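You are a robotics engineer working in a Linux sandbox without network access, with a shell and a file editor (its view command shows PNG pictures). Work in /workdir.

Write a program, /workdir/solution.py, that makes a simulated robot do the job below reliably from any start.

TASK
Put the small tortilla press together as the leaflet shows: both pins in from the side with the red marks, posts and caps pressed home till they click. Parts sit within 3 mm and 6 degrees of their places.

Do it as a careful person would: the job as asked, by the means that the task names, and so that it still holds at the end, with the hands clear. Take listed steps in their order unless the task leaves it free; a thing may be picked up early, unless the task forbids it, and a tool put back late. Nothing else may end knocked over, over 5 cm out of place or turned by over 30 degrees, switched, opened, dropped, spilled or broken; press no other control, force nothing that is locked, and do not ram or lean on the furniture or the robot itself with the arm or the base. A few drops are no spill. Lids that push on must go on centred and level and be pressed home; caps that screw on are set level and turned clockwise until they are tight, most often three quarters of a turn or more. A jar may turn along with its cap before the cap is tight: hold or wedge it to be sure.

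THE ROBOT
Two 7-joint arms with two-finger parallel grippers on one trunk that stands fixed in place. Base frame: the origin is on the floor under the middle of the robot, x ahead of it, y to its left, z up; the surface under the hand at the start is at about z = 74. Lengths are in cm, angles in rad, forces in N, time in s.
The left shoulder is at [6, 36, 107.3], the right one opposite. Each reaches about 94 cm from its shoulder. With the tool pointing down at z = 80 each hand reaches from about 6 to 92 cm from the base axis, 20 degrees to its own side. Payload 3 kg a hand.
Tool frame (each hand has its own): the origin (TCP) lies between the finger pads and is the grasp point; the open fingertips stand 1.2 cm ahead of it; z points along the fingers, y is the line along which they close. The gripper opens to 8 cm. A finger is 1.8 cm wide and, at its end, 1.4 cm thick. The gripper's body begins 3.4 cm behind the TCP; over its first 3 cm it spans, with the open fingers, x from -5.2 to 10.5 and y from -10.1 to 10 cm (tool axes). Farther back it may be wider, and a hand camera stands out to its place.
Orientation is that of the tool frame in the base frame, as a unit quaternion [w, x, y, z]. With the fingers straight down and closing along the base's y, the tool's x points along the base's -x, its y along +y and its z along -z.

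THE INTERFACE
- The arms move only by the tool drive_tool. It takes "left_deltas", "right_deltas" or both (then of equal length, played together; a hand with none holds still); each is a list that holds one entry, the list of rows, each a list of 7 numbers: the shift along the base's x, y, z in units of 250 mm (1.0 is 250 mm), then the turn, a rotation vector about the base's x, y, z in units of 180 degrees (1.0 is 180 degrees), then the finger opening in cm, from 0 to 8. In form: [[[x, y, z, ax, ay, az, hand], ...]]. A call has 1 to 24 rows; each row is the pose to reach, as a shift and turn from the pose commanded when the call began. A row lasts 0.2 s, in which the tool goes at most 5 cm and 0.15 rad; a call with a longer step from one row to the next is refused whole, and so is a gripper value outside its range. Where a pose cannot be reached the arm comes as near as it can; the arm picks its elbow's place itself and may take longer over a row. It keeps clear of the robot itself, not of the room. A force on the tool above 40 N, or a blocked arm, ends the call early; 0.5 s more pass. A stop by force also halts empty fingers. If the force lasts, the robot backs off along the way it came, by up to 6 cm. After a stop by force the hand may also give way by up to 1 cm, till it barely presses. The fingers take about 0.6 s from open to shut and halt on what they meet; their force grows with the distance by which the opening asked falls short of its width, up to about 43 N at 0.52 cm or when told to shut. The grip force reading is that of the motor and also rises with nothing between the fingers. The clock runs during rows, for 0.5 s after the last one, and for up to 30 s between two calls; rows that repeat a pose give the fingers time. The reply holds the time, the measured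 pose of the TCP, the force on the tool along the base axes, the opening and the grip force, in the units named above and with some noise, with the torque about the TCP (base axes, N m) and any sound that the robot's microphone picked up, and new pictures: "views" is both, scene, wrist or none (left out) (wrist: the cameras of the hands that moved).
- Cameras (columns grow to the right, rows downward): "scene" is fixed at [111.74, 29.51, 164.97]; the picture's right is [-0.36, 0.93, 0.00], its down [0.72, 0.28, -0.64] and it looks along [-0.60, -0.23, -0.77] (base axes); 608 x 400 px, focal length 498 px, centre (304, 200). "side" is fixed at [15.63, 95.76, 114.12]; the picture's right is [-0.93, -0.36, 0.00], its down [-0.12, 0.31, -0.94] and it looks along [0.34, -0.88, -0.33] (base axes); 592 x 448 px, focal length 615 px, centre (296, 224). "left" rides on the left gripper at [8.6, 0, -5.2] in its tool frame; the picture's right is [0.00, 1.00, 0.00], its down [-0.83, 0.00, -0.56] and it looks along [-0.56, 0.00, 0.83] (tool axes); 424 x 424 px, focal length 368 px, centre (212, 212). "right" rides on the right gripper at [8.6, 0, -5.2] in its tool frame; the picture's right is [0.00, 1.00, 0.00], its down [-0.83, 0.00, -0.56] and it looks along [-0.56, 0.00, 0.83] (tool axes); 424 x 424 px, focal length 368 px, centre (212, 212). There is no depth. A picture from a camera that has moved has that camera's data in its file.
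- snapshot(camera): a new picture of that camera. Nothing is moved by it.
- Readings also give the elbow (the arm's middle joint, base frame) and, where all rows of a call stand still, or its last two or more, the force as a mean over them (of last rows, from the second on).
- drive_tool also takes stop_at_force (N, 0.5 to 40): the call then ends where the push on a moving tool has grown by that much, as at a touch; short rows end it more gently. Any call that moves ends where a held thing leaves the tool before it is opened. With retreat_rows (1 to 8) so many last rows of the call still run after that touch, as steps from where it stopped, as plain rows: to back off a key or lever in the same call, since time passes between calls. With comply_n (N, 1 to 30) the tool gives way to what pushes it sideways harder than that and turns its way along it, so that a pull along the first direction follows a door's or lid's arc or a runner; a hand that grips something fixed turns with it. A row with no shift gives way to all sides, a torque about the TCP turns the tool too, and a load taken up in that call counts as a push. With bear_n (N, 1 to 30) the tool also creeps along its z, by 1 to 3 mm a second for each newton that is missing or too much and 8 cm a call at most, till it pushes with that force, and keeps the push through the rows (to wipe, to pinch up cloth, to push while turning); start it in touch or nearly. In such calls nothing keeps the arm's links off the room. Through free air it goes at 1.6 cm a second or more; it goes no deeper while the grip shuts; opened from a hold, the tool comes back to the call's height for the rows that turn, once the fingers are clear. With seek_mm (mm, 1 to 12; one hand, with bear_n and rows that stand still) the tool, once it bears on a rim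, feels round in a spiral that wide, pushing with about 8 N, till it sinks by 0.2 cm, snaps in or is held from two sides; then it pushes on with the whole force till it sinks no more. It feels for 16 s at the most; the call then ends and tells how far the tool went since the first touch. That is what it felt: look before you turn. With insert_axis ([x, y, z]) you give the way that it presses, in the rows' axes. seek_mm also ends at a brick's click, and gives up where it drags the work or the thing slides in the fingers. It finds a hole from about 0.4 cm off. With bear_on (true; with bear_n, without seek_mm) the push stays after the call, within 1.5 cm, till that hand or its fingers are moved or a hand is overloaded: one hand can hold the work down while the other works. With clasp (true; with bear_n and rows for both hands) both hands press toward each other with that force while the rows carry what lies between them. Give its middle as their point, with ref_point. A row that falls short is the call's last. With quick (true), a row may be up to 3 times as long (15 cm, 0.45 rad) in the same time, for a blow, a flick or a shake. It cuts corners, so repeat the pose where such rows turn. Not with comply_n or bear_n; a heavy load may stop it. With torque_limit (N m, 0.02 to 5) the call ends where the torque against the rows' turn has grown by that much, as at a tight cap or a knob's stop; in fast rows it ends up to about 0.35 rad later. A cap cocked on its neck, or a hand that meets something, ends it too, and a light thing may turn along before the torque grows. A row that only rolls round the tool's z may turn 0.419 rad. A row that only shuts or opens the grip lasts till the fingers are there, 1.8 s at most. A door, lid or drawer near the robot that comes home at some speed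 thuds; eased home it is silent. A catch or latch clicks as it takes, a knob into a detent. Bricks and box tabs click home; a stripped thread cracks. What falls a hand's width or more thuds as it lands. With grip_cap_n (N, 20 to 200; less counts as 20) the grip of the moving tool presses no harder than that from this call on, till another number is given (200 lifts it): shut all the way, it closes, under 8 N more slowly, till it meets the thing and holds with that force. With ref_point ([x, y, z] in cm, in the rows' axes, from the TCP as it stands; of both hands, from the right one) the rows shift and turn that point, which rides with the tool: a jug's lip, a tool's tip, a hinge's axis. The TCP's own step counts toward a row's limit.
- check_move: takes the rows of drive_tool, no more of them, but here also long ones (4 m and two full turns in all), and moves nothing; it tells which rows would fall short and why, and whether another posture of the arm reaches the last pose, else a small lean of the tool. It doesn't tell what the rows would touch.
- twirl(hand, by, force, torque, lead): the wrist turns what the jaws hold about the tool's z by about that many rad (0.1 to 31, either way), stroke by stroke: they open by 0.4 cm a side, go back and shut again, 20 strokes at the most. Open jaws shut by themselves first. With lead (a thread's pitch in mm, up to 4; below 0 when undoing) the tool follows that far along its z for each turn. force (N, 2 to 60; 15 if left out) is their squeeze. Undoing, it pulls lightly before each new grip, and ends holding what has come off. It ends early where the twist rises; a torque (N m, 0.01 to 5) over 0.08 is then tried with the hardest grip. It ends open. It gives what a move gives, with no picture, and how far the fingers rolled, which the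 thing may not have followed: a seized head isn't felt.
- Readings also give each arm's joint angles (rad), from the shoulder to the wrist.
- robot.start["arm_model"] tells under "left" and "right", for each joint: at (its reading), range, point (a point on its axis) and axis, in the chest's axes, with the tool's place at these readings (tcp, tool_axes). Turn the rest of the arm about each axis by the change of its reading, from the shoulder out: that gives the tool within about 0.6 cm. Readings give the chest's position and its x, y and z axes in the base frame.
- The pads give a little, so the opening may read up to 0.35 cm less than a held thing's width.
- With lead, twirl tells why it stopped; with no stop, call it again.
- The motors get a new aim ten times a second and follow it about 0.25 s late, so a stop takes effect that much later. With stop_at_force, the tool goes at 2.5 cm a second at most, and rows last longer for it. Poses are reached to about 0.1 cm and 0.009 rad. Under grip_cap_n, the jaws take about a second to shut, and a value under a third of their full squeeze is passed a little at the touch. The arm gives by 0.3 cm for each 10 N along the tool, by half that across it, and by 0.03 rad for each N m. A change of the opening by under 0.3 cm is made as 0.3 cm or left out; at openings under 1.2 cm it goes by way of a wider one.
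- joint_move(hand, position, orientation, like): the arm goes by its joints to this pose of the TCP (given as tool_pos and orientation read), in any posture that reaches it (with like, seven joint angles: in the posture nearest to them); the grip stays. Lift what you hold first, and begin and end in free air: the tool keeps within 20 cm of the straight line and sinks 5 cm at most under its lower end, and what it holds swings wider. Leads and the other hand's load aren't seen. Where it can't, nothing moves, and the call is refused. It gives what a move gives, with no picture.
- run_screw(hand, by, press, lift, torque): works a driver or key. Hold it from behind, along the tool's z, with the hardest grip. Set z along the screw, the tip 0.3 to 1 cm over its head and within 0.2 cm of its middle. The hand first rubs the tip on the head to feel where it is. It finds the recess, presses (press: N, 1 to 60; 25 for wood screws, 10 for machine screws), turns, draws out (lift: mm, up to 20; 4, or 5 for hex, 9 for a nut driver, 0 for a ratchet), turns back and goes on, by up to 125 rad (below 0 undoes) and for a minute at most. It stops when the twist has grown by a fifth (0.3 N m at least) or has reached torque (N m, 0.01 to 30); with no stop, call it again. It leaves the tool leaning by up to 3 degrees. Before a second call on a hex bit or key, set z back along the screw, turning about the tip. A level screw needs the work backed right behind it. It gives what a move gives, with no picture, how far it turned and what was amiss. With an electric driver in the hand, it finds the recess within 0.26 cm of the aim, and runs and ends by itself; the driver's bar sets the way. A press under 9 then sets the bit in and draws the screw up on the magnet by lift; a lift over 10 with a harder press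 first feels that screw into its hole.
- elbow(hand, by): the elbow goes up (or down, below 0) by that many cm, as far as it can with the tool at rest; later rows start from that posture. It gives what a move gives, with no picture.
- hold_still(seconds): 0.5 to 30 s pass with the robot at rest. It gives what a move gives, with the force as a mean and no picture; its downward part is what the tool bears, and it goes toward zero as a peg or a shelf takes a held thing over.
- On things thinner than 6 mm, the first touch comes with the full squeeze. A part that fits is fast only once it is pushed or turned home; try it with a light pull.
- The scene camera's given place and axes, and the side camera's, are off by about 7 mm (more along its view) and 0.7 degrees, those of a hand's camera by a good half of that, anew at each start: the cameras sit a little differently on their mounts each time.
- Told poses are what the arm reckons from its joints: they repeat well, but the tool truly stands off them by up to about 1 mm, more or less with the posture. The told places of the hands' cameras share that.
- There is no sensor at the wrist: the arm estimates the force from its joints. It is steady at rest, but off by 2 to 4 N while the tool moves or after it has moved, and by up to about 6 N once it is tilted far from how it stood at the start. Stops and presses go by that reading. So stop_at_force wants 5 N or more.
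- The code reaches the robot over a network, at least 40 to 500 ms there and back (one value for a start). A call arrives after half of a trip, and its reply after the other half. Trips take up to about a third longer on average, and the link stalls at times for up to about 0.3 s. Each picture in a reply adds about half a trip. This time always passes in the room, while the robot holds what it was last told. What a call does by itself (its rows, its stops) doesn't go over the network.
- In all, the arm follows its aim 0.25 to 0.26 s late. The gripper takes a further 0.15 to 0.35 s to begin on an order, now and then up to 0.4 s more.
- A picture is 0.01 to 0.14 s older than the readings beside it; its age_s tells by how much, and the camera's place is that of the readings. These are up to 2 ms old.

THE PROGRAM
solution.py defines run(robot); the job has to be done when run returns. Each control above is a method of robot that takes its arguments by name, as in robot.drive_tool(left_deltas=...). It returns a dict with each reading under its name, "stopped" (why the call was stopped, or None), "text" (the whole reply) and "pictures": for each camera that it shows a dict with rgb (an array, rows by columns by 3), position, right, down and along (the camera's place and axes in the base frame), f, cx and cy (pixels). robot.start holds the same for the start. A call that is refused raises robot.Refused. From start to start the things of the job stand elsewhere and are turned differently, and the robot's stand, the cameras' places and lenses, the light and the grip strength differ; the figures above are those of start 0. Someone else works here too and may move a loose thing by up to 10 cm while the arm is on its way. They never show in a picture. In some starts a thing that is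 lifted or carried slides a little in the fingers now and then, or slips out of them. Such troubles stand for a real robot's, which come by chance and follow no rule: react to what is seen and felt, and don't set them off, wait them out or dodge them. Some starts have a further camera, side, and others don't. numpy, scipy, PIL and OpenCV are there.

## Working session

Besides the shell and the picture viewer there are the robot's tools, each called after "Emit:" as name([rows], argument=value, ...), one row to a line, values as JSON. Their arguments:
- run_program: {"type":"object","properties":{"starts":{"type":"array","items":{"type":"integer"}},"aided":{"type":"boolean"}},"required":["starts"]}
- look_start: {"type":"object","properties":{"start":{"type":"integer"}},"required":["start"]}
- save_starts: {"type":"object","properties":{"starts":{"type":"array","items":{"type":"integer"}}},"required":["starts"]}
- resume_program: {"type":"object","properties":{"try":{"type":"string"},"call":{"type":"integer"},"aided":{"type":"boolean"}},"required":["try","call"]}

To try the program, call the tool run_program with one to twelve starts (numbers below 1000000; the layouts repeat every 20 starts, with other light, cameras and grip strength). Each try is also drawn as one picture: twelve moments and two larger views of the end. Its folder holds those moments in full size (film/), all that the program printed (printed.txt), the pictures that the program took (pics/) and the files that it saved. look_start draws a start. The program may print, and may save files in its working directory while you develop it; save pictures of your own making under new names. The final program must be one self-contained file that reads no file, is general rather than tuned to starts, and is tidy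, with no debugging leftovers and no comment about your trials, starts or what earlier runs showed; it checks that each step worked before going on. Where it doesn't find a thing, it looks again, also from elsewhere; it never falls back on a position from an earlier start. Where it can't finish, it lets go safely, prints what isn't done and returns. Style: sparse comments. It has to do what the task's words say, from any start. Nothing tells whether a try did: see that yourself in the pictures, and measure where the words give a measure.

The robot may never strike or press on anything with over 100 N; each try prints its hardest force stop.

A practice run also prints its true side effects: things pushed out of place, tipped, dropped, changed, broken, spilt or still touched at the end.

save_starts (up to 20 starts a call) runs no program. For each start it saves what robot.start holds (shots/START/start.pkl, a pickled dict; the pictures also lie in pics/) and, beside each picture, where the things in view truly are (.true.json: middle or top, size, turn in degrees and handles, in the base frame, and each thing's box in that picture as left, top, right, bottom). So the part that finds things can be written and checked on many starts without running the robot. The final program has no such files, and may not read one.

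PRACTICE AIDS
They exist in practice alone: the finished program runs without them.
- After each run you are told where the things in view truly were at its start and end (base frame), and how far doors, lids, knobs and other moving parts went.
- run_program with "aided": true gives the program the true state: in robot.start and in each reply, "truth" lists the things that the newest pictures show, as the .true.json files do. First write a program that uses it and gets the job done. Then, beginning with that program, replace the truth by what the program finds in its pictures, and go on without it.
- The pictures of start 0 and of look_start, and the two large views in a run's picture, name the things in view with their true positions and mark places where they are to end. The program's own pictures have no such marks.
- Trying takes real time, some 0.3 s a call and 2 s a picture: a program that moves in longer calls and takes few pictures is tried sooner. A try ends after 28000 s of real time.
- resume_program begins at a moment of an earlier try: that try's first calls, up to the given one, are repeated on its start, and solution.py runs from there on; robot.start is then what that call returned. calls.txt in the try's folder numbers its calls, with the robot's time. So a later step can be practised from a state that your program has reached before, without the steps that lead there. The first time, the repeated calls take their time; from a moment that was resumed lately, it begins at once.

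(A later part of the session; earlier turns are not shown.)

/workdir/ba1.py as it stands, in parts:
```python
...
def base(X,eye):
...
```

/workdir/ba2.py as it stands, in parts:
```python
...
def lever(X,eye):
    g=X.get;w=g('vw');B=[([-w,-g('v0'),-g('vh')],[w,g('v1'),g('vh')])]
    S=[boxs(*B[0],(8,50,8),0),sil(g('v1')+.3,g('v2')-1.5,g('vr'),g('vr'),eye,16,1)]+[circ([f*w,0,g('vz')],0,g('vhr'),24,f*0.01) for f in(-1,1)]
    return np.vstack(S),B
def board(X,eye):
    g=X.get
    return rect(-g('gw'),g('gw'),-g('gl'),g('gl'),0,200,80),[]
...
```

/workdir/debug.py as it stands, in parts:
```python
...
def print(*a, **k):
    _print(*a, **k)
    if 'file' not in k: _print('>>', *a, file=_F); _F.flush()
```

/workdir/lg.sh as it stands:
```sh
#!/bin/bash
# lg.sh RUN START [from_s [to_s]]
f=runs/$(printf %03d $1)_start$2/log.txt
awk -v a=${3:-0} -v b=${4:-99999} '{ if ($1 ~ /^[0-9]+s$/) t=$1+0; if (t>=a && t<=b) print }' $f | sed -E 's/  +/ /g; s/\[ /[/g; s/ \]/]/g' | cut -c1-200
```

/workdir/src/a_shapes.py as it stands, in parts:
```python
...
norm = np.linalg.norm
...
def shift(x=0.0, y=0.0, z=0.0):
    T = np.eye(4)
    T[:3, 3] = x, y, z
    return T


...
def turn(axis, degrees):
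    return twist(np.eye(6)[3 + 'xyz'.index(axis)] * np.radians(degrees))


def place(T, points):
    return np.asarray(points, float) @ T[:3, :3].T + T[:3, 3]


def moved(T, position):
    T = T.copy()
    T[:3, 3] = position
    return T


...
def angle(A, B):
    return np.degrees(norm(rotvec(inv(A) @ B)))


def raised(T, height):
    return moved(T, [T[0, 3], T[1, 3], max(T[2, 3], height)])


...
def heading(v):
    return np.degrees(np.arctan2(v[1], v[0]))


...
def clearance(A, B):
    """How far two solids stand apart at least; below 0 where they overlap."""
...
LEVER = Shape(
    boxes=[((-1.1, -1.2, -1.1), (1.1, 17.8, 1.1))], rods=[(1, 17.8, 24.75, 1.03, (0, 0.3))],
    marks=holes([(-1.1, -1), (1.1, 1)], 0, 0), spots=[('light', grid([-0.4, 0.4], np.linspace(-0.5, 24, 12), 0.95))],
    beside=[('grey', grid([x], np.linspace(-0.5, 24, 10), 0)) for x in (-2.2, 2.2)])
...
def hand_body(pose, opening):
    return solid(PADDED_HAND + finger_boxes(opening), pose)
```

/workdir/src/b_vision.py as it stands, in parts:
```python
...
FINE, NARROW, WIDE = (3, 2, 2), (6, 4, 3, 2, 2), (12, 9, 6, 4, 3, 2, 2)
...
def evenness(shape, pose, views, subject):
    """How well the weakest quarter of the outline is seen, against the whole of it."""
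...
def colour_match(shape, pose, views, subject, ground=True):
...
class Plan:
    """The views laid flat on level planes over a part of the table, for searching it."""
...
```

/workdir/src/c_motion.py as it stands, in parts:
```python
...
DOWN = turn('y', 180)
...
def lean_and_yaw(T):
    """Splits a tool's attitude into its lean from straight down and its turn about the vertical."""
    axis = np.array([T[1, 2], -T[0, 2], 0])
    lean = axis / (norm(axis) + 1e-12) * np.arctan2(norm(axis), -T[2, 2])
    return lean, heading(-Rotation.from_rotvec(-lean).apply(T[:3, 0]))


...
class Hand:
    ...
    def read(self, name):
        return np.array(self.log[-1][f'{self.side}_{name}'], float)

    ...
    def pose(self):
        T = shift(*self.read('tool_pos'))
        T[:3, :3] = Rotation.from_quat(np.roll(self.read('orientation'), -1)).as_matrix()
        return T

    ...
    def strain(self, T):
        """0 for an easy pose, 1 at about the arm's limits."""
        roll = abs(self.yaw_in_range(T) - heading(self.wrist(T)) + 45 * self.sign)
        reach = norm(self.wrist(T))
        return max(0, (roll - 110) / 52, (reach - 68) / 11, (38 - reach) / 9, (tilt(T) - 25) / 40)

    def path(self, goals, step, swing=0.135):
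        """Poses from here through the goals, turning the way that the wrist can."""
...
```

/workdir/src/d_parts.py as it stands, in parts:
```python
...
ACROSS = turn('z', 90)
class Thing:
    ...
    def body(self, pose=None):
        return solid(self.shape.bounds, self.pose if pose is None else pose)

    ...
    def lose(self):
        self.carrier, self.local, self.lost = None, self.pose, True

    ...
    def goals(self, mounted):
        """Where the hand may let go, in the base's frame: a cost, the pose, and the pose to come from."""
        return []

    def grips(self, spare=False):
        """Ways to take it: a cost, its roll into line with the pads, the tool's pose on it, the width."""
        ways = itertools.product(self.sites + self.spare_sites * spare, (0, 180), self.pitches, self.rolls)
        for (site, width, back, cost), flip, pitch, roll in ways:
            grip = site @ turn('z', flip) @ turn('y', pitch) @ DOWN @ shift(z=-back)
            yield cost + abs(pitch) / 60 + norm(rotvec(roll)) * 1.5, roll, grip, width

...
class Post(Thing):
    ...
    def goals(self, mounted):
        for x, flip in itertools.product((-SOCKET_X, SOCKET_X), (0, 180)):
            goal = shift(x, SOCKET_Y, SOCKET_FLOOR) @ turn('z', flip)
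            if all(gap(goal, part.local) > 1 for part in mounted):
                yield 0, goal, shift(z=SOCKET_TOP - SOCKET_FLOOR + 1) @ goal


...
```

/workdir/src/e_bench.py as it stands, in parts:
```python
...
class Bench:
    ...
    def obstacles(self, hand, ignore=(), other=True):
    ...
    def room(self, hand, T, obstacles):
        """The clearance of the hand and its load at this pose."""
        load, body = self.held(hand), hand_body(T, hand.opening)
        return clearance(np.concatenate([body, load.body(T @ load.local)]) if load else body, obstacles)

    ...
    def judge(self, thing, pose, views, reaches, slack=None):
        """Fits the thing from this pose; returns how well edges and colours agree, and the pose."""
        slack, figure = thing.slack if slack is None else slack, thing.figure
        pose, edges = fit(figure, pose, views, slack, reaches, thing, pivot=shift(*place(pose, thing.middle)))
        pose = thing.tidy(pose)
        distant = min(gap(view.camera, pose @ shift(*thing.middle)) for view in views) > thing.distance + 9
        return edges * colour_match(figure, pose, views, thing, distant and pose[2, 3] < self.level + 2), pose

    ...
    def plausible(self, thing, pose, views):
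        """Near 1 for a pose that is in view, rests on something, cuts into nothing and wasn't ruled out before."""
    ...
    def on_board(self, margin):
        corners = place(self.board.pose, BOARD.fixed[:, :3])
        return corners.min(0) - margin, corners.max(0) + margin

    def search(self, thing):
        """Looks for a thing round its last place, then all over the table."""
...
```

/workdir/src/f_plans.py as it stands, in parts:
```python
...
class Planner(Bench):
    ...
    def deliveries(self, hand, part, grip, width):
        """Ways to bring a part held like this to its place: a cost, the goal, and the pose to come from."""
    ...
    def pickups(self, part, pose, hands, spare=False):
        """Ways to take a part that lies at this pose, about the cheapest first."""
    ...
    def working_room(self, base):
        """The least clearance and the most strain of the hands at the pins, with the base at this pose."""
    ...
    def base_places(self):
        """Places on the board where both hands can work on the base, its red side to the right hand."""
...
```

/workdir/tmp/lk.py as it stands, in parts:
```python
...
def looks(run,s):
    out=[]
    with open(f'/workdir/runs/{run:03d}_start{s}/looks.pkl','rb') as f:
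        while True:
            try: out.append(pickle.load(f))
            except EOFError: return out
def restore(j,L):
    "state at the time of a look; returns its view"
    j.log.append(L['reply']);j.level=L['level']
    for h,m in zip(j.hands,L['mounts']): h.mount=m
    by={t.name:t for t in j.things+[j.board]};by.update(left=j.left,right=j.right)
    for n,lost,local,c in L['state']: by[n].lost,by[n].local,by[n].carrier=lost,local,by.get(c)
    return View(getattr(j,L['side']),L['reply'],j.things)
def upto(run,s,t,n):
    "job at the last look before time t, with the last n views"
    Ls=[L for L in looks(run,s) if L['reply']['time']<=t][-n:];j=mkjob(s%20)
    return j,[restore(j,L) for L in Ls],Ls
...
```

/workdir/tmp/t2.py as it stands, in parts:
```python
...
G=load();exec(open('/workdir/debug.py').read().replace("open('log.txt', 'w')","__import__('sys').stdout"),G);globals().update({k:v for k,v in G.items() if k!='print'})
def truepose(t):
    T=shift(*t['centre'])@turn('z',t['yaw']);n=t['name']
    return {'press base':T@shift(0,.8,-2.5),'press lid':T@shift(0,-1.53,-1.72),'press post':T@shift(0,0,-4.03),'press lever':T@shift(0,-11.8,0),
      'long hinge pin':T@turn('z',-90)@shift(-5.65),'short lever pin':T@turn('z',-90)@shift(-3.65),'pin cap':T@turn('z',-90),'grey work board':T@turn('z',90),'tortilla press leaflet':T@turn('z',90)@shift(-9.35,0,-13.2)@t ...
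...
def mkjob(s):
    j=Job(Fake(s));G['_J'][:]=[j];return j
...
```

View /workdir/tmp/a.png

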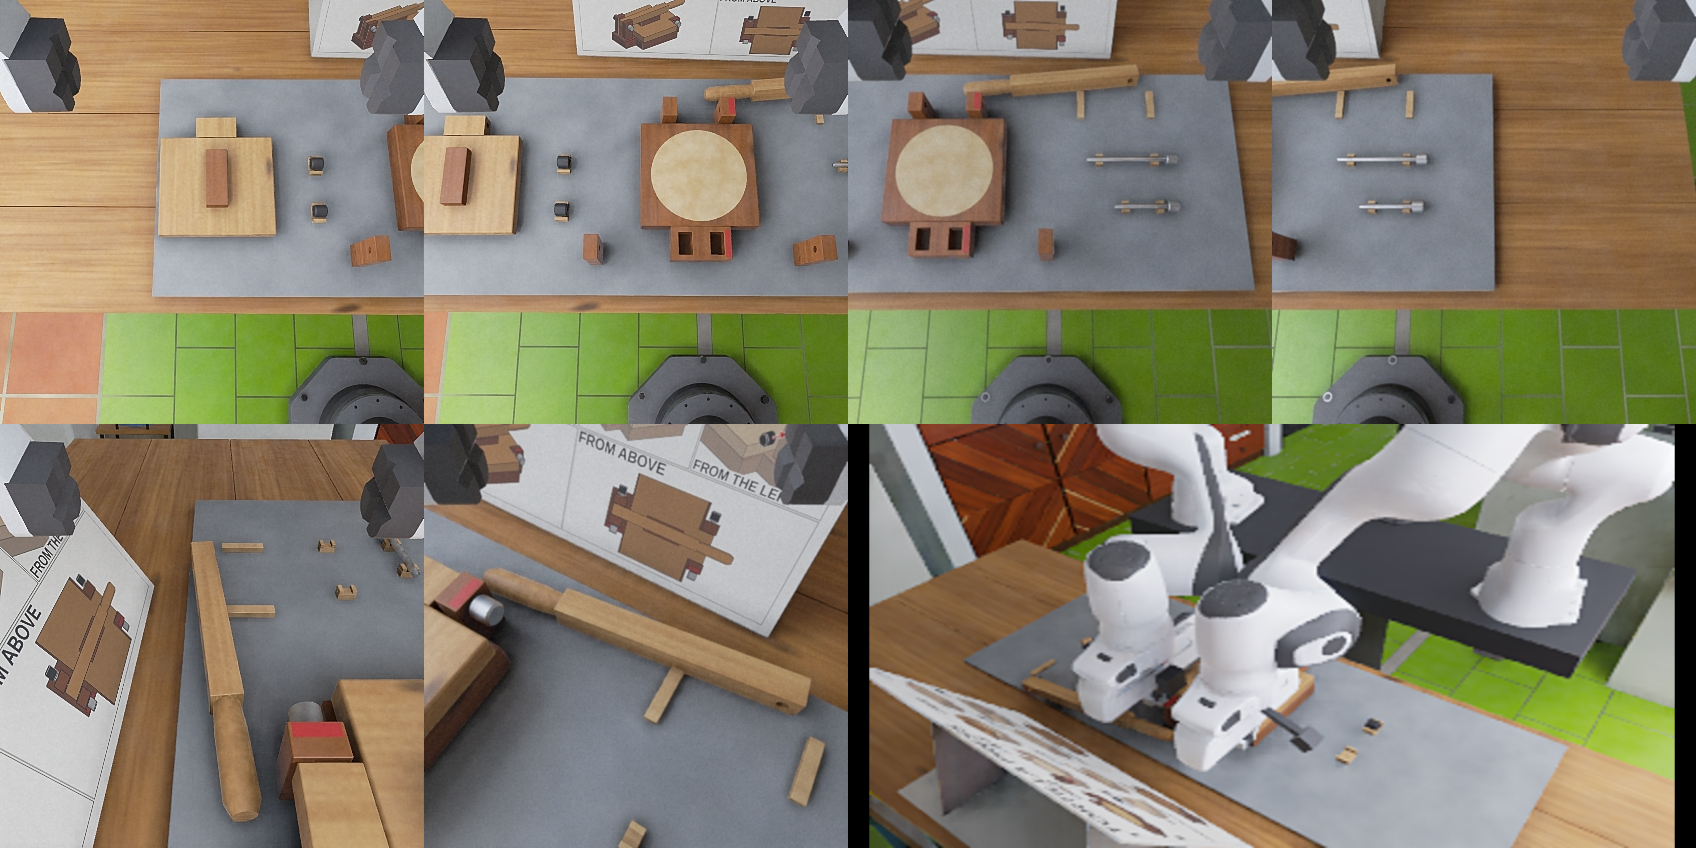

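```bash
cd /workdir/tmp; cat > v.py <<'E'
from lk import *
Ls=looks(23,9)
j=mkjob(9)
V=[restore(j,L) for L in Ls[:4]]
L=[L for L in Ls if L['reply']['time']>69][0]
restore(j,L);j.lever.lose()
for t in j.parts[3:]+j.posts: t.lose()
tr=[t for t in Ls[2]['reply']['truth'] if t['name']=='press lever'][0];print(tr)
for r in (-16,16):
  T=truepose(tr)@turn('y',r)
  for re in (NARROW,WIDE):
    s,p=j.judge(j.lever,T,V,re)
    print(r,s,G['_fmt'](p),evenness(LEVER,p,V,j.lever),j.plausible(j.lever,p,V),colour_match(LEVER,p,V,j.lever,True),colour_match(LEVER,p,V,j.lever,False))
plan=Plan(V,*j.on_board(9),j.lever,0.2)
for rest in j.lever.rests:
    for g in plan.search(LEVER,rest,j.level,8,(0,360)): print(place(g,j.lever.middle),round(heading(g[:3,0])),end='; ')
    print()
print(G['_fmt'](j.leaflet.pose), j.on_board(9))
E
python3 v.py
```

```text
{'name': 'press lever', 'centre': [70.6, -2.2, 76.6], 'size': [2.2, 26.0, 2.2], 'yaw': 6.0, 'tilt': 16, 'foot_top_z': [75.2, 77.9]}
-16 0.20578347288849255 [72.06 -13.45 76.43 | 6.4 -31.9 7.1] 0.2108146885552084 1.0 0.3973313679602093 0.8527761101722717
-16 0.20574949614835564 [72.06 -13.45 76.43 | 6.4 -31.8 7.1] 0.21090077422807088 1.0 0.3972238402420487 0.8528937101364136
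16 0.19454459700455007 [72.26 -13.45 76.94 | 0.5 13.9 6.7] 0.8043761916288344 1.0 0.2863246395313723 1.0
16 0.1945495766315225 [72.26 -13.45 76.94 | 0.5 13.9 6.7] 0.8046005147121819 1.0 0.2863246395313723 1.0
[38.75 41.08 76.6 ] 0; [38.75 42.88 76.6 ] 0; [38.75 38.88 76.6 ] 0; [38.72 41.16 76.6 ] -179; [38.75 37.08 76.6 ] 0; [38.72 38.76 76.6 ] -179; [38.75 45.08 76.6 ] 0; [38.72 36.76 76.6 ] -179; 
[38.58 40.78 76.6 ] -180; [38.88 41.06 76.6 ] 0; [38.58 42.98 76.6 ] -180; [38.58 38.98 76.6 ] -180; [38.88 38.86 76.6 ] 0; [38.58 36.58 76.6 ] -180; [38.88 43.06 76.6 ] 0; [38.88 27.86 76.6 ] 0; 
[38.89 40.98 76.6 ] -180; [38.89 38.78 76.6 ] -180; [38.59 41.06 76.6 ] -1; [38.89 36.58 76.6 ] -180; [38.89 34.38 76.6 ] -180; [38.89 27.78 76.6 ] -180; [38.59 43.06 76.6 ] -1; [38.59 39.06 76.6 ] -1; 
[77.58 9.71 74.09 | 0.1 29.0 -0.3] (array([ 30.73, -38.38,  66.34]), array([82.59, 63.95, 84.35]))
```

```bash
cd /workdir/tmp; cat > v.py <<'E'
from lk import *
j,V,Ls=upto(23,9,727,2)
lev=j.lever;print(G['_fmt'](lev.pose),lev.carrier,lev.known)
for t in j.things: print(t.name,G['_fmt'](t.pose),t.known)
for spare in (False,True):
  P=list(j.pickups(lev,lev.pose,j.hands,spare));print(len(P))
obs=j.obstacles(j.right,[lev],other=False)
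for r in (0,-10,-20,-30,10):
  for y in (0,-3,-6):
    T=lev.pose@turn('y',r)@shift(0,11.3+y,0)@ACROSS@DOWN@shift(z=-.45)
    print(r,y,round(j.right.strain(T),2),round(j.right.strain(T@turn('z',180)),2),[ (t.name[:5],round(clearance(hand_body(T,2.8),t.body()),2)) for t in j.things if t is not lev and clearance(hand_body(T,2.8),t.body())<1],round(clearance(hand_body(T,2.8),obs[:1]),2))
E
python3 v.py
```

```text
[71.65 -13.99 76.36 | 0.1 -0.0 6.3] None True
leaflet [77.04 9.40 74.44 | 0.4 29.0 -1.5] True
base [56.45 12.37 75.23 | -0.1 -0.0 -89.7] True
first post [46.64 14.45 76.33 | -0.1 -0.0 -89.7] True
second post [46.66 10.21 76.33 | -0.1 -0.0 -89.7] True
lid [56.43 12.39 77.98 | 0.7 -0.4 -89.8] True
long pin [65.48 6.55 79.03 | -0.0 0.1 90.3] True
long pin's cap [65.42 18.47 79.02 | -0.1 -0.0 -89.7] True
lever [71.65 -13.99 76.36 | 0.1 -0.0 6.3] True
short pin [51.71 -19.08 76.13 | 1.4 -1.3 93.3] True
short pin's cap [51.41 31.34 76.53 | 0.0 -0.0 94.2] True
0
0
0 0 0.47 0.88 [('leafl', np.float64(-1.54))] 0.33
0 -3 0.37 0.84 [('leafl', np.float64(-1.9))] 0.32
0 -6 0.29 0.8 [('leafl', np.float64(-2.26))] 0.32
-10 0 0.16 0.91 [('leafl', np.float64(-0.02))] -0.14
-10 -3 0.07 0.86 [('leafl', np.float64(-0.38))] -0.14
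-10 -6 0 0.81 [('leafl', np.float64(-0.74))] -0.15
-20 0 0 0.93 [] -0.56
-20 -3 0 0.88 [] -0.57
-20 -6 0 0.83 [('leafl', np.float64(0.97))] -0.57
-30 0 0.13 0.95 [] -1.38
-30 -3 0.13 0.9 [] -1.38
-30 -6 0.13 0.85 [] -1.39
10 0 0.78 0.86 [('leafl', np.float64(-2.83))] -0.14
10 -3 0.69 0.82 [('leafl', np.float64(-3.19))] -0.14
10 -6 0.61 0.78 [('leafl', np.float64(-3.55))] -0.14
```

```bash
cd /workdir/tmp; cat > v.py <<'E'
from lk import *
for s,t in ((11,719),(19,99999)):
  j,V,Ls=upto(23,s,t,2)
  f=G['_fmt'];h=j.left
  print(Ls[-1]['reply']['time'],[f(v.tool) for v in V],f(h.pose),f(j.right.pose),lean_and_yaw(h.pose),h.read('joint angles'),h.strain(h.pose))
  obs=j.obstacles(h);start,goal=h.pose,h.rest
  ends=[(T,j.room(h,T,obs)-.1) for T in (start,goal)];print([e[1] for e in ends])
  for back,height in itertools.product((0,8,-8,16),(7,15,30,38)):
    a,b=raised(start,j.level+height),raised(goal,j.level+height)
    route=[a,shift(-back)@a,shift(-back)@b,b,goal]
    for T in h.path(route,1.5,.08):
        need=min(1.5,*(room+.3*norm((T-end)[:2,3])+.03*angle(T,end) for end,room in ends))
        if h.strain(T)>1 or j.room(h,T,obs)<need:
            k=np.argmin([j.room(h,T,obs[i:i+1]) for i in range(len(obs))])
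            print(back,height,T[:3,3],round(lean_and_yaw(T)[1]),round(h.strain(T),2),round(j.room(h,T,obs),2),k,len(obs));break
    else: print(back,height,'ok')
E
python3 v.py
```

```text
717.8 ['[37.99 17.55 101.29 | 141.0 81.3 -34.9]', '[12.88 0.11 106.24 | 0.2 167.9 -0.0]'] [12.88 0.11 106.24 | 0.2 167.9 0.0] [39.25 0.98 86.40 | 6.8 -179.9 -0.5] (array([-0.  , -0.21,  0.  ]), np.float64(-0.11528321968458449)) [ 0.56 -0.86  0.84  2.65  0.45  1.11  1.02] 0.4005397764379283
[np.float64(13.924482962114814), np.float64(13.789999999999743)]
0 7 [ 20.63  16.08 105.31] 0 0.94 1.19 1 33
0 15 [ 20.63  16.08 105.31] 0 0.94 1.19 1 33
0 30 [ 20.63  16.08 105.96] 0 0.9 1.19 1 33
0 38 [ 24.5   24.06 113.25] 0 0.53 0.62 1 33
8 7 [ 11.98  14.75 105.39] 0 1.07 1.55 1 33
8 15 [ 11.98  14.75 105.39] 0 1.07 1.55 1 33
8 30 [ 11.98  14.75 105.98] 0 1.03 1.55 1 33
8 38 [ 12.63  16.08 113.25] 0 0.53 0.22 1 33
-8 7 [ 26.69  12.09 105.55] 0 0.34 1.29 26 33
-8 15 [ 26.69  12.09 105.55] 0 0.34 1.29 26 33
-8 30 [ 26.69  12.09 106.03] 0 0.31 1.29 26 33
-8 38 [ 29.27  17.41 113.25] 0 0 1.11 26 33
16 7 [  3.98  14.75 105.39] 0 1.04 1.55 1 33
16 15 [  3.98  14.75 105.39] 0 1.04 1.55 1 33
16 30 [  4.63  16.08 105.96] 0 1.11 0.22 1 33
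16 38 [  4.63  16.08 113.25] 0 0.72 0.22 1 33
977.4 ['[41.41 27.99 101.44 | 140.6 81.3 -35.2]', '[16.39 10.69 106.36 | -0.2 168.0 0.0]'] [16.39 10.69 106.36 | -0.3 168.0 0.0] [42.75 10.87 86.46 | 180.0 1.8 0.0] (array([ 0.  , -0.21,  0.  ]), np.float64(0.2303344818057687)) [ 0.27 -1.49  0.86  2.84  0.76  1.5   0.5 ] 0.6215412579758327
[np.float64(5.490971984078244), np.float64(13.789999999999743)]
0 7 [ 19.09  15.87 105.98] 0 0.98 0.42 1 33
0 15 [ 19.09  15.87 105.98] 0 0.98 0.42 1 33
0 30 [ 19.09  15.87 106.24] 0 0.96 0.42 1 33
0 38 [ 19.09  15.87 113.27] 0 0.4 0.42 1 33
8 7 [ 10.41  14.57 106.07] 0 1.03 1.7 1 33
8 15 [ 10.41  14.57 106.07] 0 1.03 1.7 1 33
8 30 [ 10.41  14.57 106.27] 0 1.02 1.7 1 33
8 38 [ 11.09  15.87 113.27] 0 0.54 0.4 1 33
-8 7 [ 30.46  22.34 105.5 ] 0 0.73 1.21 26 33
-8 15 [ 30.46  22.34 105.5 ] 0 0.73 1.21 26 33
-8 30 [ 30.46  22.34 106.08] 0 0.7 1.21 26 33
-8 38 [ 33.16  27.52 113.27] 0 0.11 0.95 26 33
16 7 [  3.09  15.87 105.98] 0 1.05 0.4 1 33
16 15 [  3.09  15.87 105.98] 0 1.05 0.4 1 33
16 30 [  3.09  15.87 106.24] 0 1.04 0.4 1 33
16 38 [  3.09  15.87 113.27] 0 0.84 0.4 1 33
```

```bash
cd /workdir; ./lg.sh 23 19 | cut -c1-150 | grep -v 'check ' | awk '/long pin/{p=1} p' | sed -n 3,75p
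```

```text
72s find long pin's cap @[44.57 29.61 76.33] 178 0.66 0.59 14 ERR [-0.23 0.01 -0.07] tilt 90
72s find short pin's cap @[37.82 29.81 76.45] 89 0.62 0.58 14 ERR [0.02 0.01 0.05] tilt 90
118s study first post 2 69 0.02 0.02 0.02 
118s find first post @[30.58 -2.95 80.26] -92 0.82 0.82 31 ERR [-0.02 -0.06 0.09] tilt 0
118s face first post 0.60 -0.19 
118s take first post right 0.34 0.27 2.92 1.80 
128s refit first post @[30.58 -2.95 80.25] -92 0.79 0.78 ERR [-0.02 -0.06 0.08] tilt 0
134s gripped first post 2.90 2.92 
151s study first post 2 0 0.07 0.06 0.05 
158s see base @[45.6 15.28 77.99] -88 0.80 0.81 0.01 ERR [0. -0.02 0.09] tilt 0
158s held first post @[36.7 13.01 84.03] -88 0.80 2 [-0.01 0.00 -0.05 | -0.0 -0.2 0.1] ERR [-0. 0.01 0.06] tilt 0
158s goal first post [2.12 -9.80 1.10 | 0.0 0.0 0.0] 
163s probe first post 0.00 0.00 0 1.14 1.40 1.90 1.40 
165s post down first post -0.07 0.03 0.12 
172s press first post True 18.50 4 
187s study second post 2 37 0.02 0.02 0.03 
187s find second post @[31.56 25.06 80.25] -92 0.77 0.77 31 ERR [0.06 0.06 0.08] tilt 0
187s face second post 0.22 -0.18 
187s take second post right 0.43 0.17 2.92 1.80 
196s refit second post @[31.57 25.06 80.25] -92 0.77 0.82 ERR [0.07 0.06 0.08] tilt 0
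202s gripped second post 2.90 2.92 
220s study second post 2 0 0.07 0.07 0.04 
224s see base @[45.61 15.27 77.99] -88 0.79 0.79 0.00 ERR [0. -0.03 0.09] tilt 0
224s held second post @[36.49 17.14 84.03] -89 0.75 2 [0.05 -0.01 -0.07 | -0.5 -0.2 0.1] ERR [-0.03 0.03 0.06] tilt 1
224s goal second post [-2.12 -9.80 1.10 | 0.0 0.0 0.0] 
230s probe second post 0.00 0.00 0 1.19 0.90 1.30 0.70 
232s post down second post -0.04 0.05 0.11 
237s press second post True 17.20 3 
258s study base 2 55 0.01 0.01 0.01 
258s find base @[45.61 15.27 77.98] -89 0.86 0.15 15 ERR [0.01 -0.03 0.08] tilt 0
258s take base left 0.00 0.07 2.00 1.10 
270s refit base @[45.61 15.28 77.97] -88 0.76 0.90 ERR [0.01 -0.02 0.07] tilt 0
276s gripped base 1.99 2.00 
294s study base 2 60 0.01 0.01 0.01 
294s find base @[40.4 10.81 77.99] -89 0.80 0.18 15 ERR [-0. 0.01 0.09] tilt 0
320s study lid 2 59 0.01 0.01 0.02 
320s find lid @[43.35 44.72 77.24] 14 0.80 0.44 15 ERR [0.04 0.05 0.06] tilt 0
320s take lid left 0.66 0.25 3.00 1.80 
329s refit lid @[43.35 44.72 77.23] 14 0.69 0.69 ERR [0.04 0.05 0.05] tilt 0
336s gripped lid 3.00 3.00 
361s study lid 2 2 0.03 0.03 0.03 
365s see base @[40.4 10.82 77.98] -89 0.67 0.67 0.01 ERR [0. 0.01 0.08] tilt 0
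365s held lid @[42.55 10.82 83.01] -89 0.70 2 [-0.05 -0.00 -0.03 | -0.3 -0.1 -0.1] ERR [-0.02 -0.08 0.03] tilt 0
365s goal lid [0.00 -0.10 2.80 | 0.0 0.0 0.0] 
370s probe lid 0 0 0 1.24 1.50 -1.20 -3.00 
373s laid lid 0.04 0.06 -0.01 
389s study lid 2 58 0.02 0.03 0.02 
389s see base @[40.41 10.83 77.98] -89 0.62 0.63 0.00 ERR [0.01 0.03 0.08] tilt 0
389s refit lid @[42.69 10.82 80.12] -89 0.63 0.71 ERR [0.01 -0.08 0.14] tilt 0
389s checked lid 0.02 0.07 0.04 0.60 
408s study long pin 2 55 0.01 0.02 0.02 
408s find long pin @[43.11 -16.14 76.18] 88 0.74 0.41 23 ERR [0.03 -0.04 -0.02] tilt 90
>> Trouble: there is no way to take the long pin.
426s unwind right [0.03 -0.49 -0.55 2.61 -0.3 0.98 -0.3] 
439s study long pin 2 55 0.01 0.02 0.02 
439s find long pin @[43.09 -16.13 76.2] 88 0.74 0.39 23 ERR [0.01 -0.04 -0.] tilt 90
439s take long pin right 2.03 0.06 1.72 0.60 
446s refit long pin @[43.1 -16.14 76.2] 88 0.71 0.74 ERR [0.02 -0.04 -0.] tilt 90
452s gripped long pin 1.66 1.72 
470s study long pin 2 1 0.03 0.05 0.05 
475s see base @[40.38 10.82 77.97] -89 0.65 0.66 0.02 ERR [-0.02 0.02 0.07] tilt 0
475s refit lid @[42.68 10.84 80.11] -89 0.71 0.78 ERR [0.01 -0.06 0.13] tilt 0
475s checked lid 0.04 0.09 0.05 0.74 
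475s held long pin @[50.5 -2.3 79.09] 91 0.54 54 [0.08 -0.04 -0.04 | 0.0 -0.2 0.0] ERR [-0.01 -0.1 0.09] tilt 90
475s goal long pin [9.20 9.00 3.80 | 0.0 0.0 180.0] 
483s probe long pin 0 0.00 0.00 1.22 -0.10 1.50 0.70 
495s pin in long pin -0.02 0.02 0.05 
510s home long pin True -0.01 0 
527s study long pin's cap 2 59 0.02 0.02 0.02 
527s find long pin's cap @[44.8 29.58 76.41] -92 0.72 0.43 23 ERR [0. -0.02 0.01] tilt 90
527s face long pin's cap 0 -0.19 
527s take long pin's cap left 1.27 0.29 1.70 0.80 
534s refit long pin's cap @[44.8 29.58 76.41] -92 0.41 0.13 ERR [7. -0.22 0.01] tilt 90
```

```bash
cd /workdir/tmp; cat > v.py <<'E'
from lk import *
j,V,Ls=upto(23,19,409,2)
f=G['_fmt']
for t in j.things: print(t.name,t.centre,f(t.pose),t.known)
print([(t['name'],t['centre'],t['yaw']) for t in Ls[-1]['reply']['truth']])
pin=j.pins[0]
for cost,roll,grip,w in sorted(pin.grips(),key=lambda g:g[0])[:6]:
    T=pin.pose@roll@grip
    print(round(cost,2),round(j.right.strain(T),2),[(t.name[:5],round(float(clearance(hand_body(T,2.3),t.body())),2)) for t in j.things if t is not pin and clearance(hand_body(T,2.3),t.body())<1], len(j.deliveries(j.right,pin,grip,w)))
cv2.imwrite('a.png',np.hstack([v.rgb[::-1,::-1,::-1].astype(np.uint8) for v in V]))
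E
python3 v.py; cd ..; ./lg.sh 23 19 534 980| cut -c1-150 | grep -v 'check ' | head -60
```

```text
leaflet [62.22 15.48 74.52] [62.22 15.48 74.52 | -0.3 29.0 1.1] True
base [40.41 10.83 77.98] [41.21 10.84 75.28 | -0.1 0.1 -89.0] True
first post [31.46  8.55 81.4 ] [31.45 8.55 76.40 | -0.1 0.1 -89.0] True
second post [31.38 12.79 81.4 ] [31.37 12.78 76.40 | -0.1 0.1 -89.0] True
lid [42.69 10.82 80.12] [41.18 10.81 78.12 | 0.3 0.5 -88.8] True
long pin [ 43.11 -16.02  76.06] [43.13 -21.07 76.03 | 0.2 -0.2 90.2] True
long pin's cap [44.57 29.61 76.33] [44.57 29.61 76.33 | -7.1 0.1 178.3] True
lever [ 46.79 -23.27  76.67] [47.22 -11.49 76.30 | -12.2 3.0 177.6] True
short pin [ 36.1  -17.47  76.3 ] [36.19 -20.52 76.22 | 1.3 -1.2 91.6] True
short pin's cap [37.82 29.81 76.45] [37.82 29.81 76.45 | 0.3 -0.3 88.9] True
[('press base', [40.4, 10.8, 77.7], -89.0), ('press lid', [42.7, 10.9, 79.7], -89.0), ('press lever', [46.7, -23.3, 76.3], 178.0), ('long hinge pin', [43.1, -15.5, 76.2], 178.0), ('short lever pin', [36.0, -17.0, 76.2], 178.0), ('press post', [31.3, 12.8, 80.3], -89.0), ('press post', [31.4, 8.6, 80.3], -89.0), ('pin cap', [44.8, 29.6, 76.4], -2.0), ('pin cap', [37.8, 29.8, 76.4], -2.0), ('grey work board', [42.1, 10.7, 75.1], -92.0), ('tortilla press leaflet', [71.8, 15.7, 87.3], -89.0)]
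0.0 0 [('lever', -0.58)] 6
0.0 0.88 [('lever', -0.58)] 0
0.25 0 [('lever', -0.78)] 5
0.25 0 [('lever', -0.83)] 9
0.25 0.73 [('lever', -0.83)] 0
0.25 1.02 [('lever', -0.78)] 0
534s refit long pin's cap @[44.8 29.58 76.41] -92 0.41 0.13 ERR [7. -0.22 0.01] tilt 90
545s study long pin's cap 2 24 0.05 0.05 0.10 
545s find long pin's cap @[43.99 22.43 76.35] -96 0.70 0.38 27 ERR [-0.01 0.03 0.35] tilt 0
557s study long pin's cap 2 56 0.02 0.02 0.02 
557s find long pin's cap @[44.01 22.4 76.07] 0 0.67 0.67 23 ERR [0.01 -0. 0.07] tilt 0
557s face long pin's cap 0 -0.39 
557s take long pin's cap left 1.15 17.82 1.70 0.80 
570s unwind left [-0.1 -0.46 -0.43 2.61 -0.23 0.97 -0.35] 
575s refit long pin's cap @[44. 22.39 76.11] -4 0.60 0.71 ERR [-0. -0.01 0.11] tilt 0
582s gripped long pin's cap 1.73 1.70 
584s set down long pin's cap @[50.67 26.4 76.51] -92 [50.67 26.40 79.32 | 45.4 -2.4 -95.1] 46.98 ERR [6.67 4. 0.51] tilt 0
612s study long pin's cap 2 60 0.02 0.02 0.02 
612s find long pin's cap @[49.53 26.63 76.12] 138 0.58 0.55 23 ERR [0.03 -0.07 0.02] tilt 90
612s face long pin's cap -0.20 0 
612s take long pin's cap left 0.01 0.62 1.55 0.80 
619s refit long pin's cap @[49.51 26.64 76.11] -42 0.58 0.56 ERR [0.01 -0.06 0.01] tilt 90
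625s gripped long pin's cap 1.66 1.55 
627s set down long pin's cap @[54.81 30.25 76.18] 88 [54.81 30.25 76.18 | 0.0 -0.0 88.0] 0.13 ERR [5.31 3.55 0.08] tilt 90
648s study long pin's cap 2 47 0.02 0.02 0.03 
648s find long pin's cap @[54.87 30.25 76.1] 88 0.70 0.59 23 ERR [0.07 -0.05 0.] tilt 90
648s face long pin's cap 0.30 0 
648s take long pin's cap left 0.00 0.34 1.55 0.80 
654s refit long pin's cap @[54.87 30.25 76.1] 88 0.61 0.52 ERR [0.07 -0.05 -0.] tilt 90
660s gripped long pin's cap 1.66 1.55 
662s set down long pin's cap @[53.4 -9.72 76.17] -47 [53.40 -9.72 76.17 | 0.0 0.0 -47.0] 0.02 ERR [-1.4 -40.02 0.07] tilt 90
686s study long pin's cap 2 57 0.02 0.02 0.03 
686s find long pin's cap @[51.69 -11.92 76.1] -33 0.51 0.46 23 ERR [-0.01 -0.02 -0.] tilt 90
686s face long pin's cap 0 -0.20 
696s study long pin's cap 2 57 0.02 0.02 0.02 
696s find long pin's cap @[51.7 -11.95 76.11] 146 0.52 0.48 23 ERR [-0. -0.05 0.01] tilt 90
696s face long pin's cap -0.19 0 
696s take long pin's cap left 2.15 0.24 1.70 0.80 
704s refit long pin's cap @[51.67 -11.92 76.12] -34 0.60 0.69 ERR [-0.03 -0.02 0.02] tilt 90
713s cap touch long pin's cap True 0.55 0.29 
716s gripped long pin's cap 1.68 1.70 
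735s study long pin's cap 2 6 0.04 0.06 0.05 
745s unwind right [0.03 -0.49 -0.55 2.61 -0.3 0.98 -0.3] 
745s see base @[40.39 10.83 77.95] -89 0.59 0.63 0.08 ERR [-0.01 0.03 0.05] tilt 0
745s held long pin's cap @[50.11 19.31 80.17] -89 0.64 2 [0.02 -0.04 -0.18 | 0.0 0.6 -0.1] ERR [0.01 0.01 0.07] tilt 90
745s goal long pin's cap [-6.20 9.00 3.80 | -34.0 0.0 0.0] 
752s home long pin False 0.57 0 
>> Trouble: the long pin is not home.
758s set down long pin's cap @[53.54 -5.72 76.17] 133 [53.54 -5.72 76.17 | 0.0 -0.0 133.0] 0.57 ERR [3.44 -25.02 -3.93] tilt 90
798s study long pin 2 78 0.04 0.03 0.05 
798s find long pin @[50.21 10.27 78.95] 91 0.70 0.14 23 ERR [-0. -0.03 -0.06] tilt 90
798s see base @[40.39 10.83 77.95] -89 0.69 0.69 0.01 ERR [-0.02 0.03 0.05] tilt 0
809s home long pin True 0.00 0 
829s study long pin's cap 2 56 0.03 0.02 0.02 
829s find long pin's cap @[53.49 -5.73 76.12] 133 0.65 0.60 23 ERR [-0.01 -0.03 0.02] tilt 90
829s face long pin's cap 0.30 -0.15 
829s take long pin's cap left 2.53 0.63 1.70 0.80 
834s refit long pin's cap @[53.5 -5.74 76.11] 132 0.66 0.70 ERR [-0. -0.04 0.01] tilt 90
843s cap touch long pin's cap True 0.57 0.27 
845s gripped long pin's cap 1.68 1.70 
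866s study long pin's cap 2 6 0.04 0.06 0.05 
876s unwind right [0.03 -0.49 -0.55 2.61 -0.3 0.98 -0.3] 
876s see base @[40.39 10.82 77.94] -89 0.61 0.63 0.04 ERR [-0.01 0.02 0.04] tilt 0
876s held long pin's cap @[50.12 19.42 80.1] -90 0.68 2 [0.04 -0.02 -0.11 | 0.0 1.3 0.0] ERR [0.02 0.02 0.] tilt 90
876s goal long pin's cap [-6.20 9.00 3.80 | -34.0 0.0 0.0] 
884s home long pin True -0.01 0 
```

View /workdir/tmp/a.png

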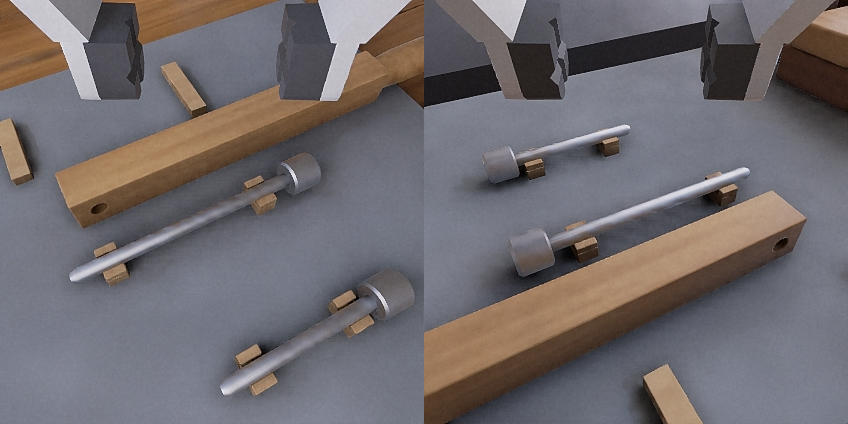

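```bash
cd /workdir/tmp; cat > v.py <<'E'
from lk import *
j,V,Ls=upto(23,19,620,1)
f=G['_fmt']
cap=j.caps[0];print(f(cap.pose),j.level)
for t in j.things: print(t.name,t.centre,t.known)
for cost,roll,grip,w in sorted(cap.grips(),key=lambda g:g[0])[:4]:
    T=cap.pose@roll@grip
    print(round(cost,2),round(j.left.strain(T),2),round(lean_and_yaw(T)[1]),[(t.name[:5],round(float(clearance(hand_body(T,2.5),t.body())),2)) for t in j.things if t is not cap and clearance(hand_body(T,2.5),t.body())<1], len(j.deliveries(j.left,cap,grip,w)))
    for c,goal,hover in cap.goals([]):
        P=j.base.pose@goal@grip
        print('   ',round(c,2),round(j.left.strain(P),2),round(lean_and_yaw(P)[1]),[(t.name[:5],round(float(clearance(hand_body(P,1.7),t.body())),2)) for t in j.things if t is not cap and clearance(hand_body(P,1.7),t.body())<1])
E
python3 v.py; cd ..; grep -v 'Trouble' runs/023_start19/printed.txt | tail -5
```

```text
[49.61 26.56 76.12 | 0.2 0.6 -42.2] 75.2738760847509
leaflet [62.22 15.48 74.52] True
base [40.38 10.82 77.97] True
first post [31.43  8.54 81.39] True
second post [31.35 12.78 81.39] True
lid [42.68 10.84 80.11] True
long pin [50.2  10.26 79.05] True
long pin's cap [49.61 26.56 76.12] True
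lever [ 46.79 -23.27  76.67] True
short pin [ 36.1  -17.47  76.3 ] True
short pin's cap [37.82 29.81 76.45] True
0.0 0 -42 [('lid', -0.12)] 3
    0.0 0 -89 [('base', 0.5), ('lid', -0.3), ('long ', 0.51)]
    0.25 0 -89 [('base', 0.6), ('lid', -0.27), ('long ', 0.43)]
    0.25 0 -89 [('base', 0.37), ('lid', -0.64), ('long ', 0.43)]
    0.5 0.13 -89 [('base', 0.6), ('lid', -0.09), ('long ', 0.39)]
    0.57 0.23 -89 [('base', 0.6), ('lid', -0.02), ('long ', 0.38)]
    0.63 0.33 -89 [('leafl', 0.39), ('base', 0.6), ('lid', 0.13), ('long ', 0.37)]
0.0 1.06 138 [('lid', -0.12)] 3
    0.0 0.94 91 [('base', 0.5), ('lid', -0.3), ('long ', 0.51)]
    0.25 0.89 91 [('base', 0.6), ('lid', -0.27), ('long ', 0.43)]
    0.25 1.0 91 [('base', 0.37), ('lid', -0.64), ('long ', 0.43)]
    0.5 0.85 91 [('base', 0.6), ('lid', -0.09), ('long ', 0.39)]
    0.57 0.85 91 [('base', 0.6), ('lid', -0.02), ('long ', 0.38)]
    0.63 0.84 91 [('leafl', 0.39), ('base', 0.6), ('lid', 0.13), ('long ', 0.37)]
0.39 0 -42 [] 3
    0.0 0 -89 [('base', 0.5), ('lid', -0.3), ('long ', 0.51)]
    0.25 0 -89 [('base', 0.6), ('lid', -0.27), ('long ', 0.43)]
    0.25 0 -89 [('base', 0.37), ('lid', -0.64), ('long ', 0.43)]
    0.5 0.13 -89 [('base', 0.6), ('lid', -0.09), ('long ', 0.39)]
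    0.57 0.23 -89 [('base', 0.6), ('lid', -0.02), ('long ', 0.38)]
    0.63 0.33 -89 [('leafl', 0.39), ('base', 0.6), ('lid', 0.13), ('long ', 0.37)]
0.39 0 -42 [('base', -0.83), ('lid', -3.0)] 3
    0.0 0 -89 [('base', 0.5), ('lid', -0.3), ('long ', 0.51)]
    0.25 0 -89 [('base', 0.6), ('lid', -0.27), ('long ', 0.43)]
    0.25 0 -89 [('base', 0.37), ('lid', -0.64), ('long ', 0.43)]
    0.5 0.13 -89 [('base', 0.6), ('lid', -0.09), ('long ', 0.39)]
    0.57 0.23 -89 [('base', 0.6), ('lid', -0.02), ('long ', 0.38)]
    0.63 0.33 -89 [('leafl', 0.39), ('base', 0.6), ('lid', 0.13), ('long ', 0.37)]
Not done: lever, short pin, short pin's cap.
```

```bash
cd /workdir/tmp; cat > v.py <<'E'
from lk import *
j,V,Ls=upto(23,7,9999,2)
f=G['_fmt']
for t in j.things+[j.board]: print(t.name,t.centre,round(heading(t.pose[:3,0])),t.known)
print([(t['name'],t['centre'],t['yaw']) for t in Ls[-1]['reply']['truth']])
P=j.base_places();print(len(P));now=j.base.pose
for T in P[:25]:
    way=[moved(turn('z', yaw) @ now, T[:3, 3]) for yaw in np.linspace(0,180,19)]
    print(f(T),np.round(j.working_room(T),2),[(t.name[:7],round(float(min(clearance(j.base.body(B),t.body()) for B in way)),1)) for t in j.things if t.carrier is None and t is not j.base and min(clearance(j.base.body(B),t.body()) for B in way)<1])
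for x in range(-7,8,1): print(x,[tuple(np.round(j.working_room(shift(*place(j.board.pose,[x,y,0])[:2],now[2,3])@turn('z',heading(-j.board.pose[:3,1]))),2).tolist()) for y in (-9,-4.5,0,4.5)])
E
python3 v.py; cd ..;  ./lg.sh 23 7 | grep -v 'check ' | tail -22 | head -14| cut -c1-150
```

```text
leaflet [63.34 15.84 74.46] 0 True
base [42.56 17.23 78.  ] 95 True
first post [51.69 15.84 81.43] 95 True
second post [51.35 20.   84.  ] 95 True
lid [52.46 55.21 77.2 ] 124 True
long pin [45.49 -6.37 76.2 ] 92 True
long pin's cap [44.56 39.35 76.38] -89 True
lever [ 37.66 -19.09  76.55] 101 True
short pin [38.62 -8.25 76.35] 94 True
short pin's cap [37.57 39.21 76.44] -89 True
board [42.98 20.27 75.15] 1 True
[('press base', [42.6, 17.1, 77.7], 95.0), ('press lid', [52.4, 55.2, 76.9], 124.0), ('press lever', [37.6, -19.1, 76.3], 100.0), ('long hinge pin', [45.4, -5.7, 76.2], -179.0), ('short lever pin', [38.5, -7.6, 76.2], -179.0), ('press post', [51.7, 15.7, 80.3], -85.0), ('press post', [51.3, 20.0, 82.9], -85.0), ('pin cap', [44.6, 39.4, 76.4], 1.0), ('pin cap', [37.6, 39.2, 76.4], 1.0), ('grey work board', [42.9, 20.4, 75.1], -89.0), ('tortilla press leaflet', [72.9, 15.9, 87.3], -90.0)]
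0
-7 [(5.06, 1.1), (5.06, 1.43), (6.71, 1.7), (6.79, 1.89)]
-6 [(5.05, 1.02), (5.05, 1.34), (5.84, 1.6), (5.92, 1.79)]
-5 [(4.8, 0.94), (4.88, 1.25), (4.96, 1.5), (5.04, 1.68)]
-4 [(3.92, 0.86), (4.01, 1.16), (4.09, 1.4), (4.17, 1.58)]
-3 [(3.05, 0.77), (3.13, 1.07), (3.21, 1.3), (3.29, 1.47)]
-2 [(2.18, 0.69), (2.26, 0.97), (2.34, 1.2), (2.42, 1.36)]
-1 [(1.3, 0.6), (1.38, 0.88), (1.46, 1.1), (1.55, 1.26)]
0 [(0.43, 0.51), (0.51, 0.78), (0.59, 1.0), (0.67, 1.15)]
1 [(-0.45, 0.42), (-0.37, 0.69), (-0.29, 0.9), (-0.2, 1.04)]
2 [(-1.32, 0.33), (-1.24, 0.59), (-1.16, 0.79), (-1.08, 0.93)]
3 [(-2.2, 0.24), (-2.12, 0.49), (-2.03, 0.69), (-1.95, 0.82)]
4 [(-3.07, 0.23), (-2.99, 0.39), (-2.91, 0.59), (-2.83, 0.72)]
5 [(-3.95, 0.23), (-3.86, 0.29), (-3.78, 0.48), (-3.7, 0.61)]
6 [(-4.82, 0.23), (-4.74, 0.23), (-4.66, 0.38), (-4.58, 0.56)]
7 [(-5.69, 0.23), (-5.61, 0.23), (-5.53, 0.35), (-5.45, 0.62)]
185s gripped second post 2.90 2.92 
197s study second post 1 0 0.05 0.18 0.07 
201s see base @[42.58 17.23 78.01] 95 0.80 0.81 0.01 ERR [-0.02 0.13 0.11] tilt 0
201s held second post @[51.28 20.1 83.95] 95 0.76 2 [-0.12 0.04 0.05 | -0.2 0.2 -0.1] ERR [-0.02 0.1 0.08] tilt 0
201s goal second post [2.12 -9.80 1.10 | 0.0 0.0 0.0] 
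204s probe second post 0.00 0.00 0 0.28 -0.90 -0.50 -1.80 
208s probe second post 0.00 0.10 0 0.27 2.10 0.60 -0.20 
211s probe second post -0.00 -0.10 0 0.39 1.00 -0.40 -1.20 
215s probe second post 0.09 0.05 0 0.27 2.00 -2.50 -1.00 
219s probe second post -0.09 -0.05 0 1.20 1.50 1.00 -1.10 
221s post down second post -0.06 0.00 0.04 
229s press second post True 17.10 5 
>> Trouble: there is no way to make room round the base.
>> Trouble: there is no way to make room round the base.
```

```bash
cd /workdir; for d in runs/022_* runs/023_*; do echo -n "$d: "; awk '/calibrate/{c++} c>=2 && /find/ && n<10 {n++; if(n>2) print}' $d/log.txt | sed -E 's/.*\] +-?[0-9]+ ([0-9.]+) ([0-9.]+) .*ERR \[ *([-0-9.]+) +([-0-9.]+) +([-0-9.]+) *\].*/\1(\3,\4)/' | tr '\n' ' '; echo; done; for d in runs/022_* runs/023_*; do echo -n "$d: "; grep -E ' (probe|cap on) ' $d/log.txt | awk '{k=$2" "$3" "$4; if(k!=p){printf "%s ", n?n:""; printf "| %s", substr($3,1,3) substr($4,1,3); n=0; p=k} n++} END{print n}'; done
```

```text
runs/022_start1: 0.90(0.07,0.04) 0.88(0.,-0.02) 0.99(0.11,-0.01) 0.99(0.02,-0.) 0.47(0.12,0.03) 0.40(0.12,0.11) 0.60(-0.22,0.03) 0.62(-0.03,0.05) 
runs/022_start12: 0.93(0.2,-0.04) 0.41(-0.02,0.06) 0.82(0.06,-0.03) 0.69(0.08,-0.03) 0.39(0.05,0.08) 0.42(0.1,0.12) 0.65(-0.15,-0.02) 0.62(-0.16,0.06) 
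runs/022_start3: 0.96(0.03,0.03) 0.89(0.1,0.07) 1.04(0.11,-0.) 0.97(0.09,0.02) 0.37(0.05,0.12) 0.45(-0.,0.1) 0.63(0.07,0.03) 0.60(-0.06,0.13) 
runs/022_start9: 0.98(0.12,0.1) 0.76(-31.83,43.07) 0.91(0.09,0.01) 0.91(0.09,0.05) 0.44(0.02,0.03) 0.39(0.15,0.13) 0.66(0.04,0.05) 0.65(0.08,0.07) 
runs/023_start11: 0.78(-0.04,0.03) 0.89(-0.14,0.09) 0.96(-0.03,-0.02) 0.93(-0.07,-0.06) 0.46(-0.17,0.1) 0.51(-0.05,0.09) 0.66(-0.03,0.05) 0.65(-0.02,-0.06) 
runs/023_start15: 0.76(0.07,-0.23) 0.98(0.,-0.1) 0.90(0.,-0.22) 0.92(0.05,-0.2) 0.47(0.27,-0.01) 0.48(0.17,0.06) 0.59(-0.08,-0.2) 0.58(-0.12,-0.2) 
runs/023_start19: 1.01(0.11,0.07) 0.94(0.09,0.03) 0.96(0.04,-0.05) 0.77(0.13,0.03) 0.41(0.01,0.08) 0.41(0.09,0.13) 0.66(-0.23,0.01) 0.62(0.02,0.01) 
runs/023_start3: 0.96(-0.01,0.03) 0.88(0.19,0.05) 1.01(0.11,-0.) 0.94(0.07,0.03) 0.38(0.31,-1.35) 0.42(-0.02,0.11) 0.63(0.02,0.06) 0.60(-0.08,0.14) 
runs/023_start7: 0.98(0.04,-0.01) 0.59(0.06,0.01) 1.04(0.06,-0.03) 0.84(0.1,0.01) 0.50(0.07,-0.07) 0.40(0.08,-0.05) 0.63(-0.03,0.01) 0.64(-0.04,-0.05) 
runs/023_start9: 0.98(0.13,0.08) 0.36(-31.83,43.77) 0.90(0.08,0.03) 0.80(0.09,-0.03) 0.44(0.09,0.04) 0.45(0.11,0.06) 0.66(0.09,0.04) 0.64(0.01,0.04) 
runs/022_start1:  | firpos7 | secpos1 | lid01 | lonpin1 | onlon1 | lev01 | shopin1 | onsho1
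runs/022_start12:  | firpos3 | secpos5 | lid01 | lonpin1 | onlon1 | lev01 | shopin1 | onsho1
runs/022_start3: 
runs/022_start9:  | firpos1
runs/023_start11:  | firpos1 | secpos1 | lid01 | lonpin1 | onlon1
runs/023_start15:  | firpos1 | secpos1 | lid01 | lonpin1 | onlon1 | lev01 | shopin1 | onsho1
runs/023_start19:  | firpos1 | secpos1 | lid01 | lonpin1 | onlon2
runs/023_start3:  | firpos1 | secpos1 | lid01 | lonpin1 | onlon1 | lev01 | shopin1 | onsho1
runs/023_start7:  | firpos5 | secpos5
runs/023_start9:  | firpos3 | secpos1 | lid01 | lonpin1 | onlon1
```

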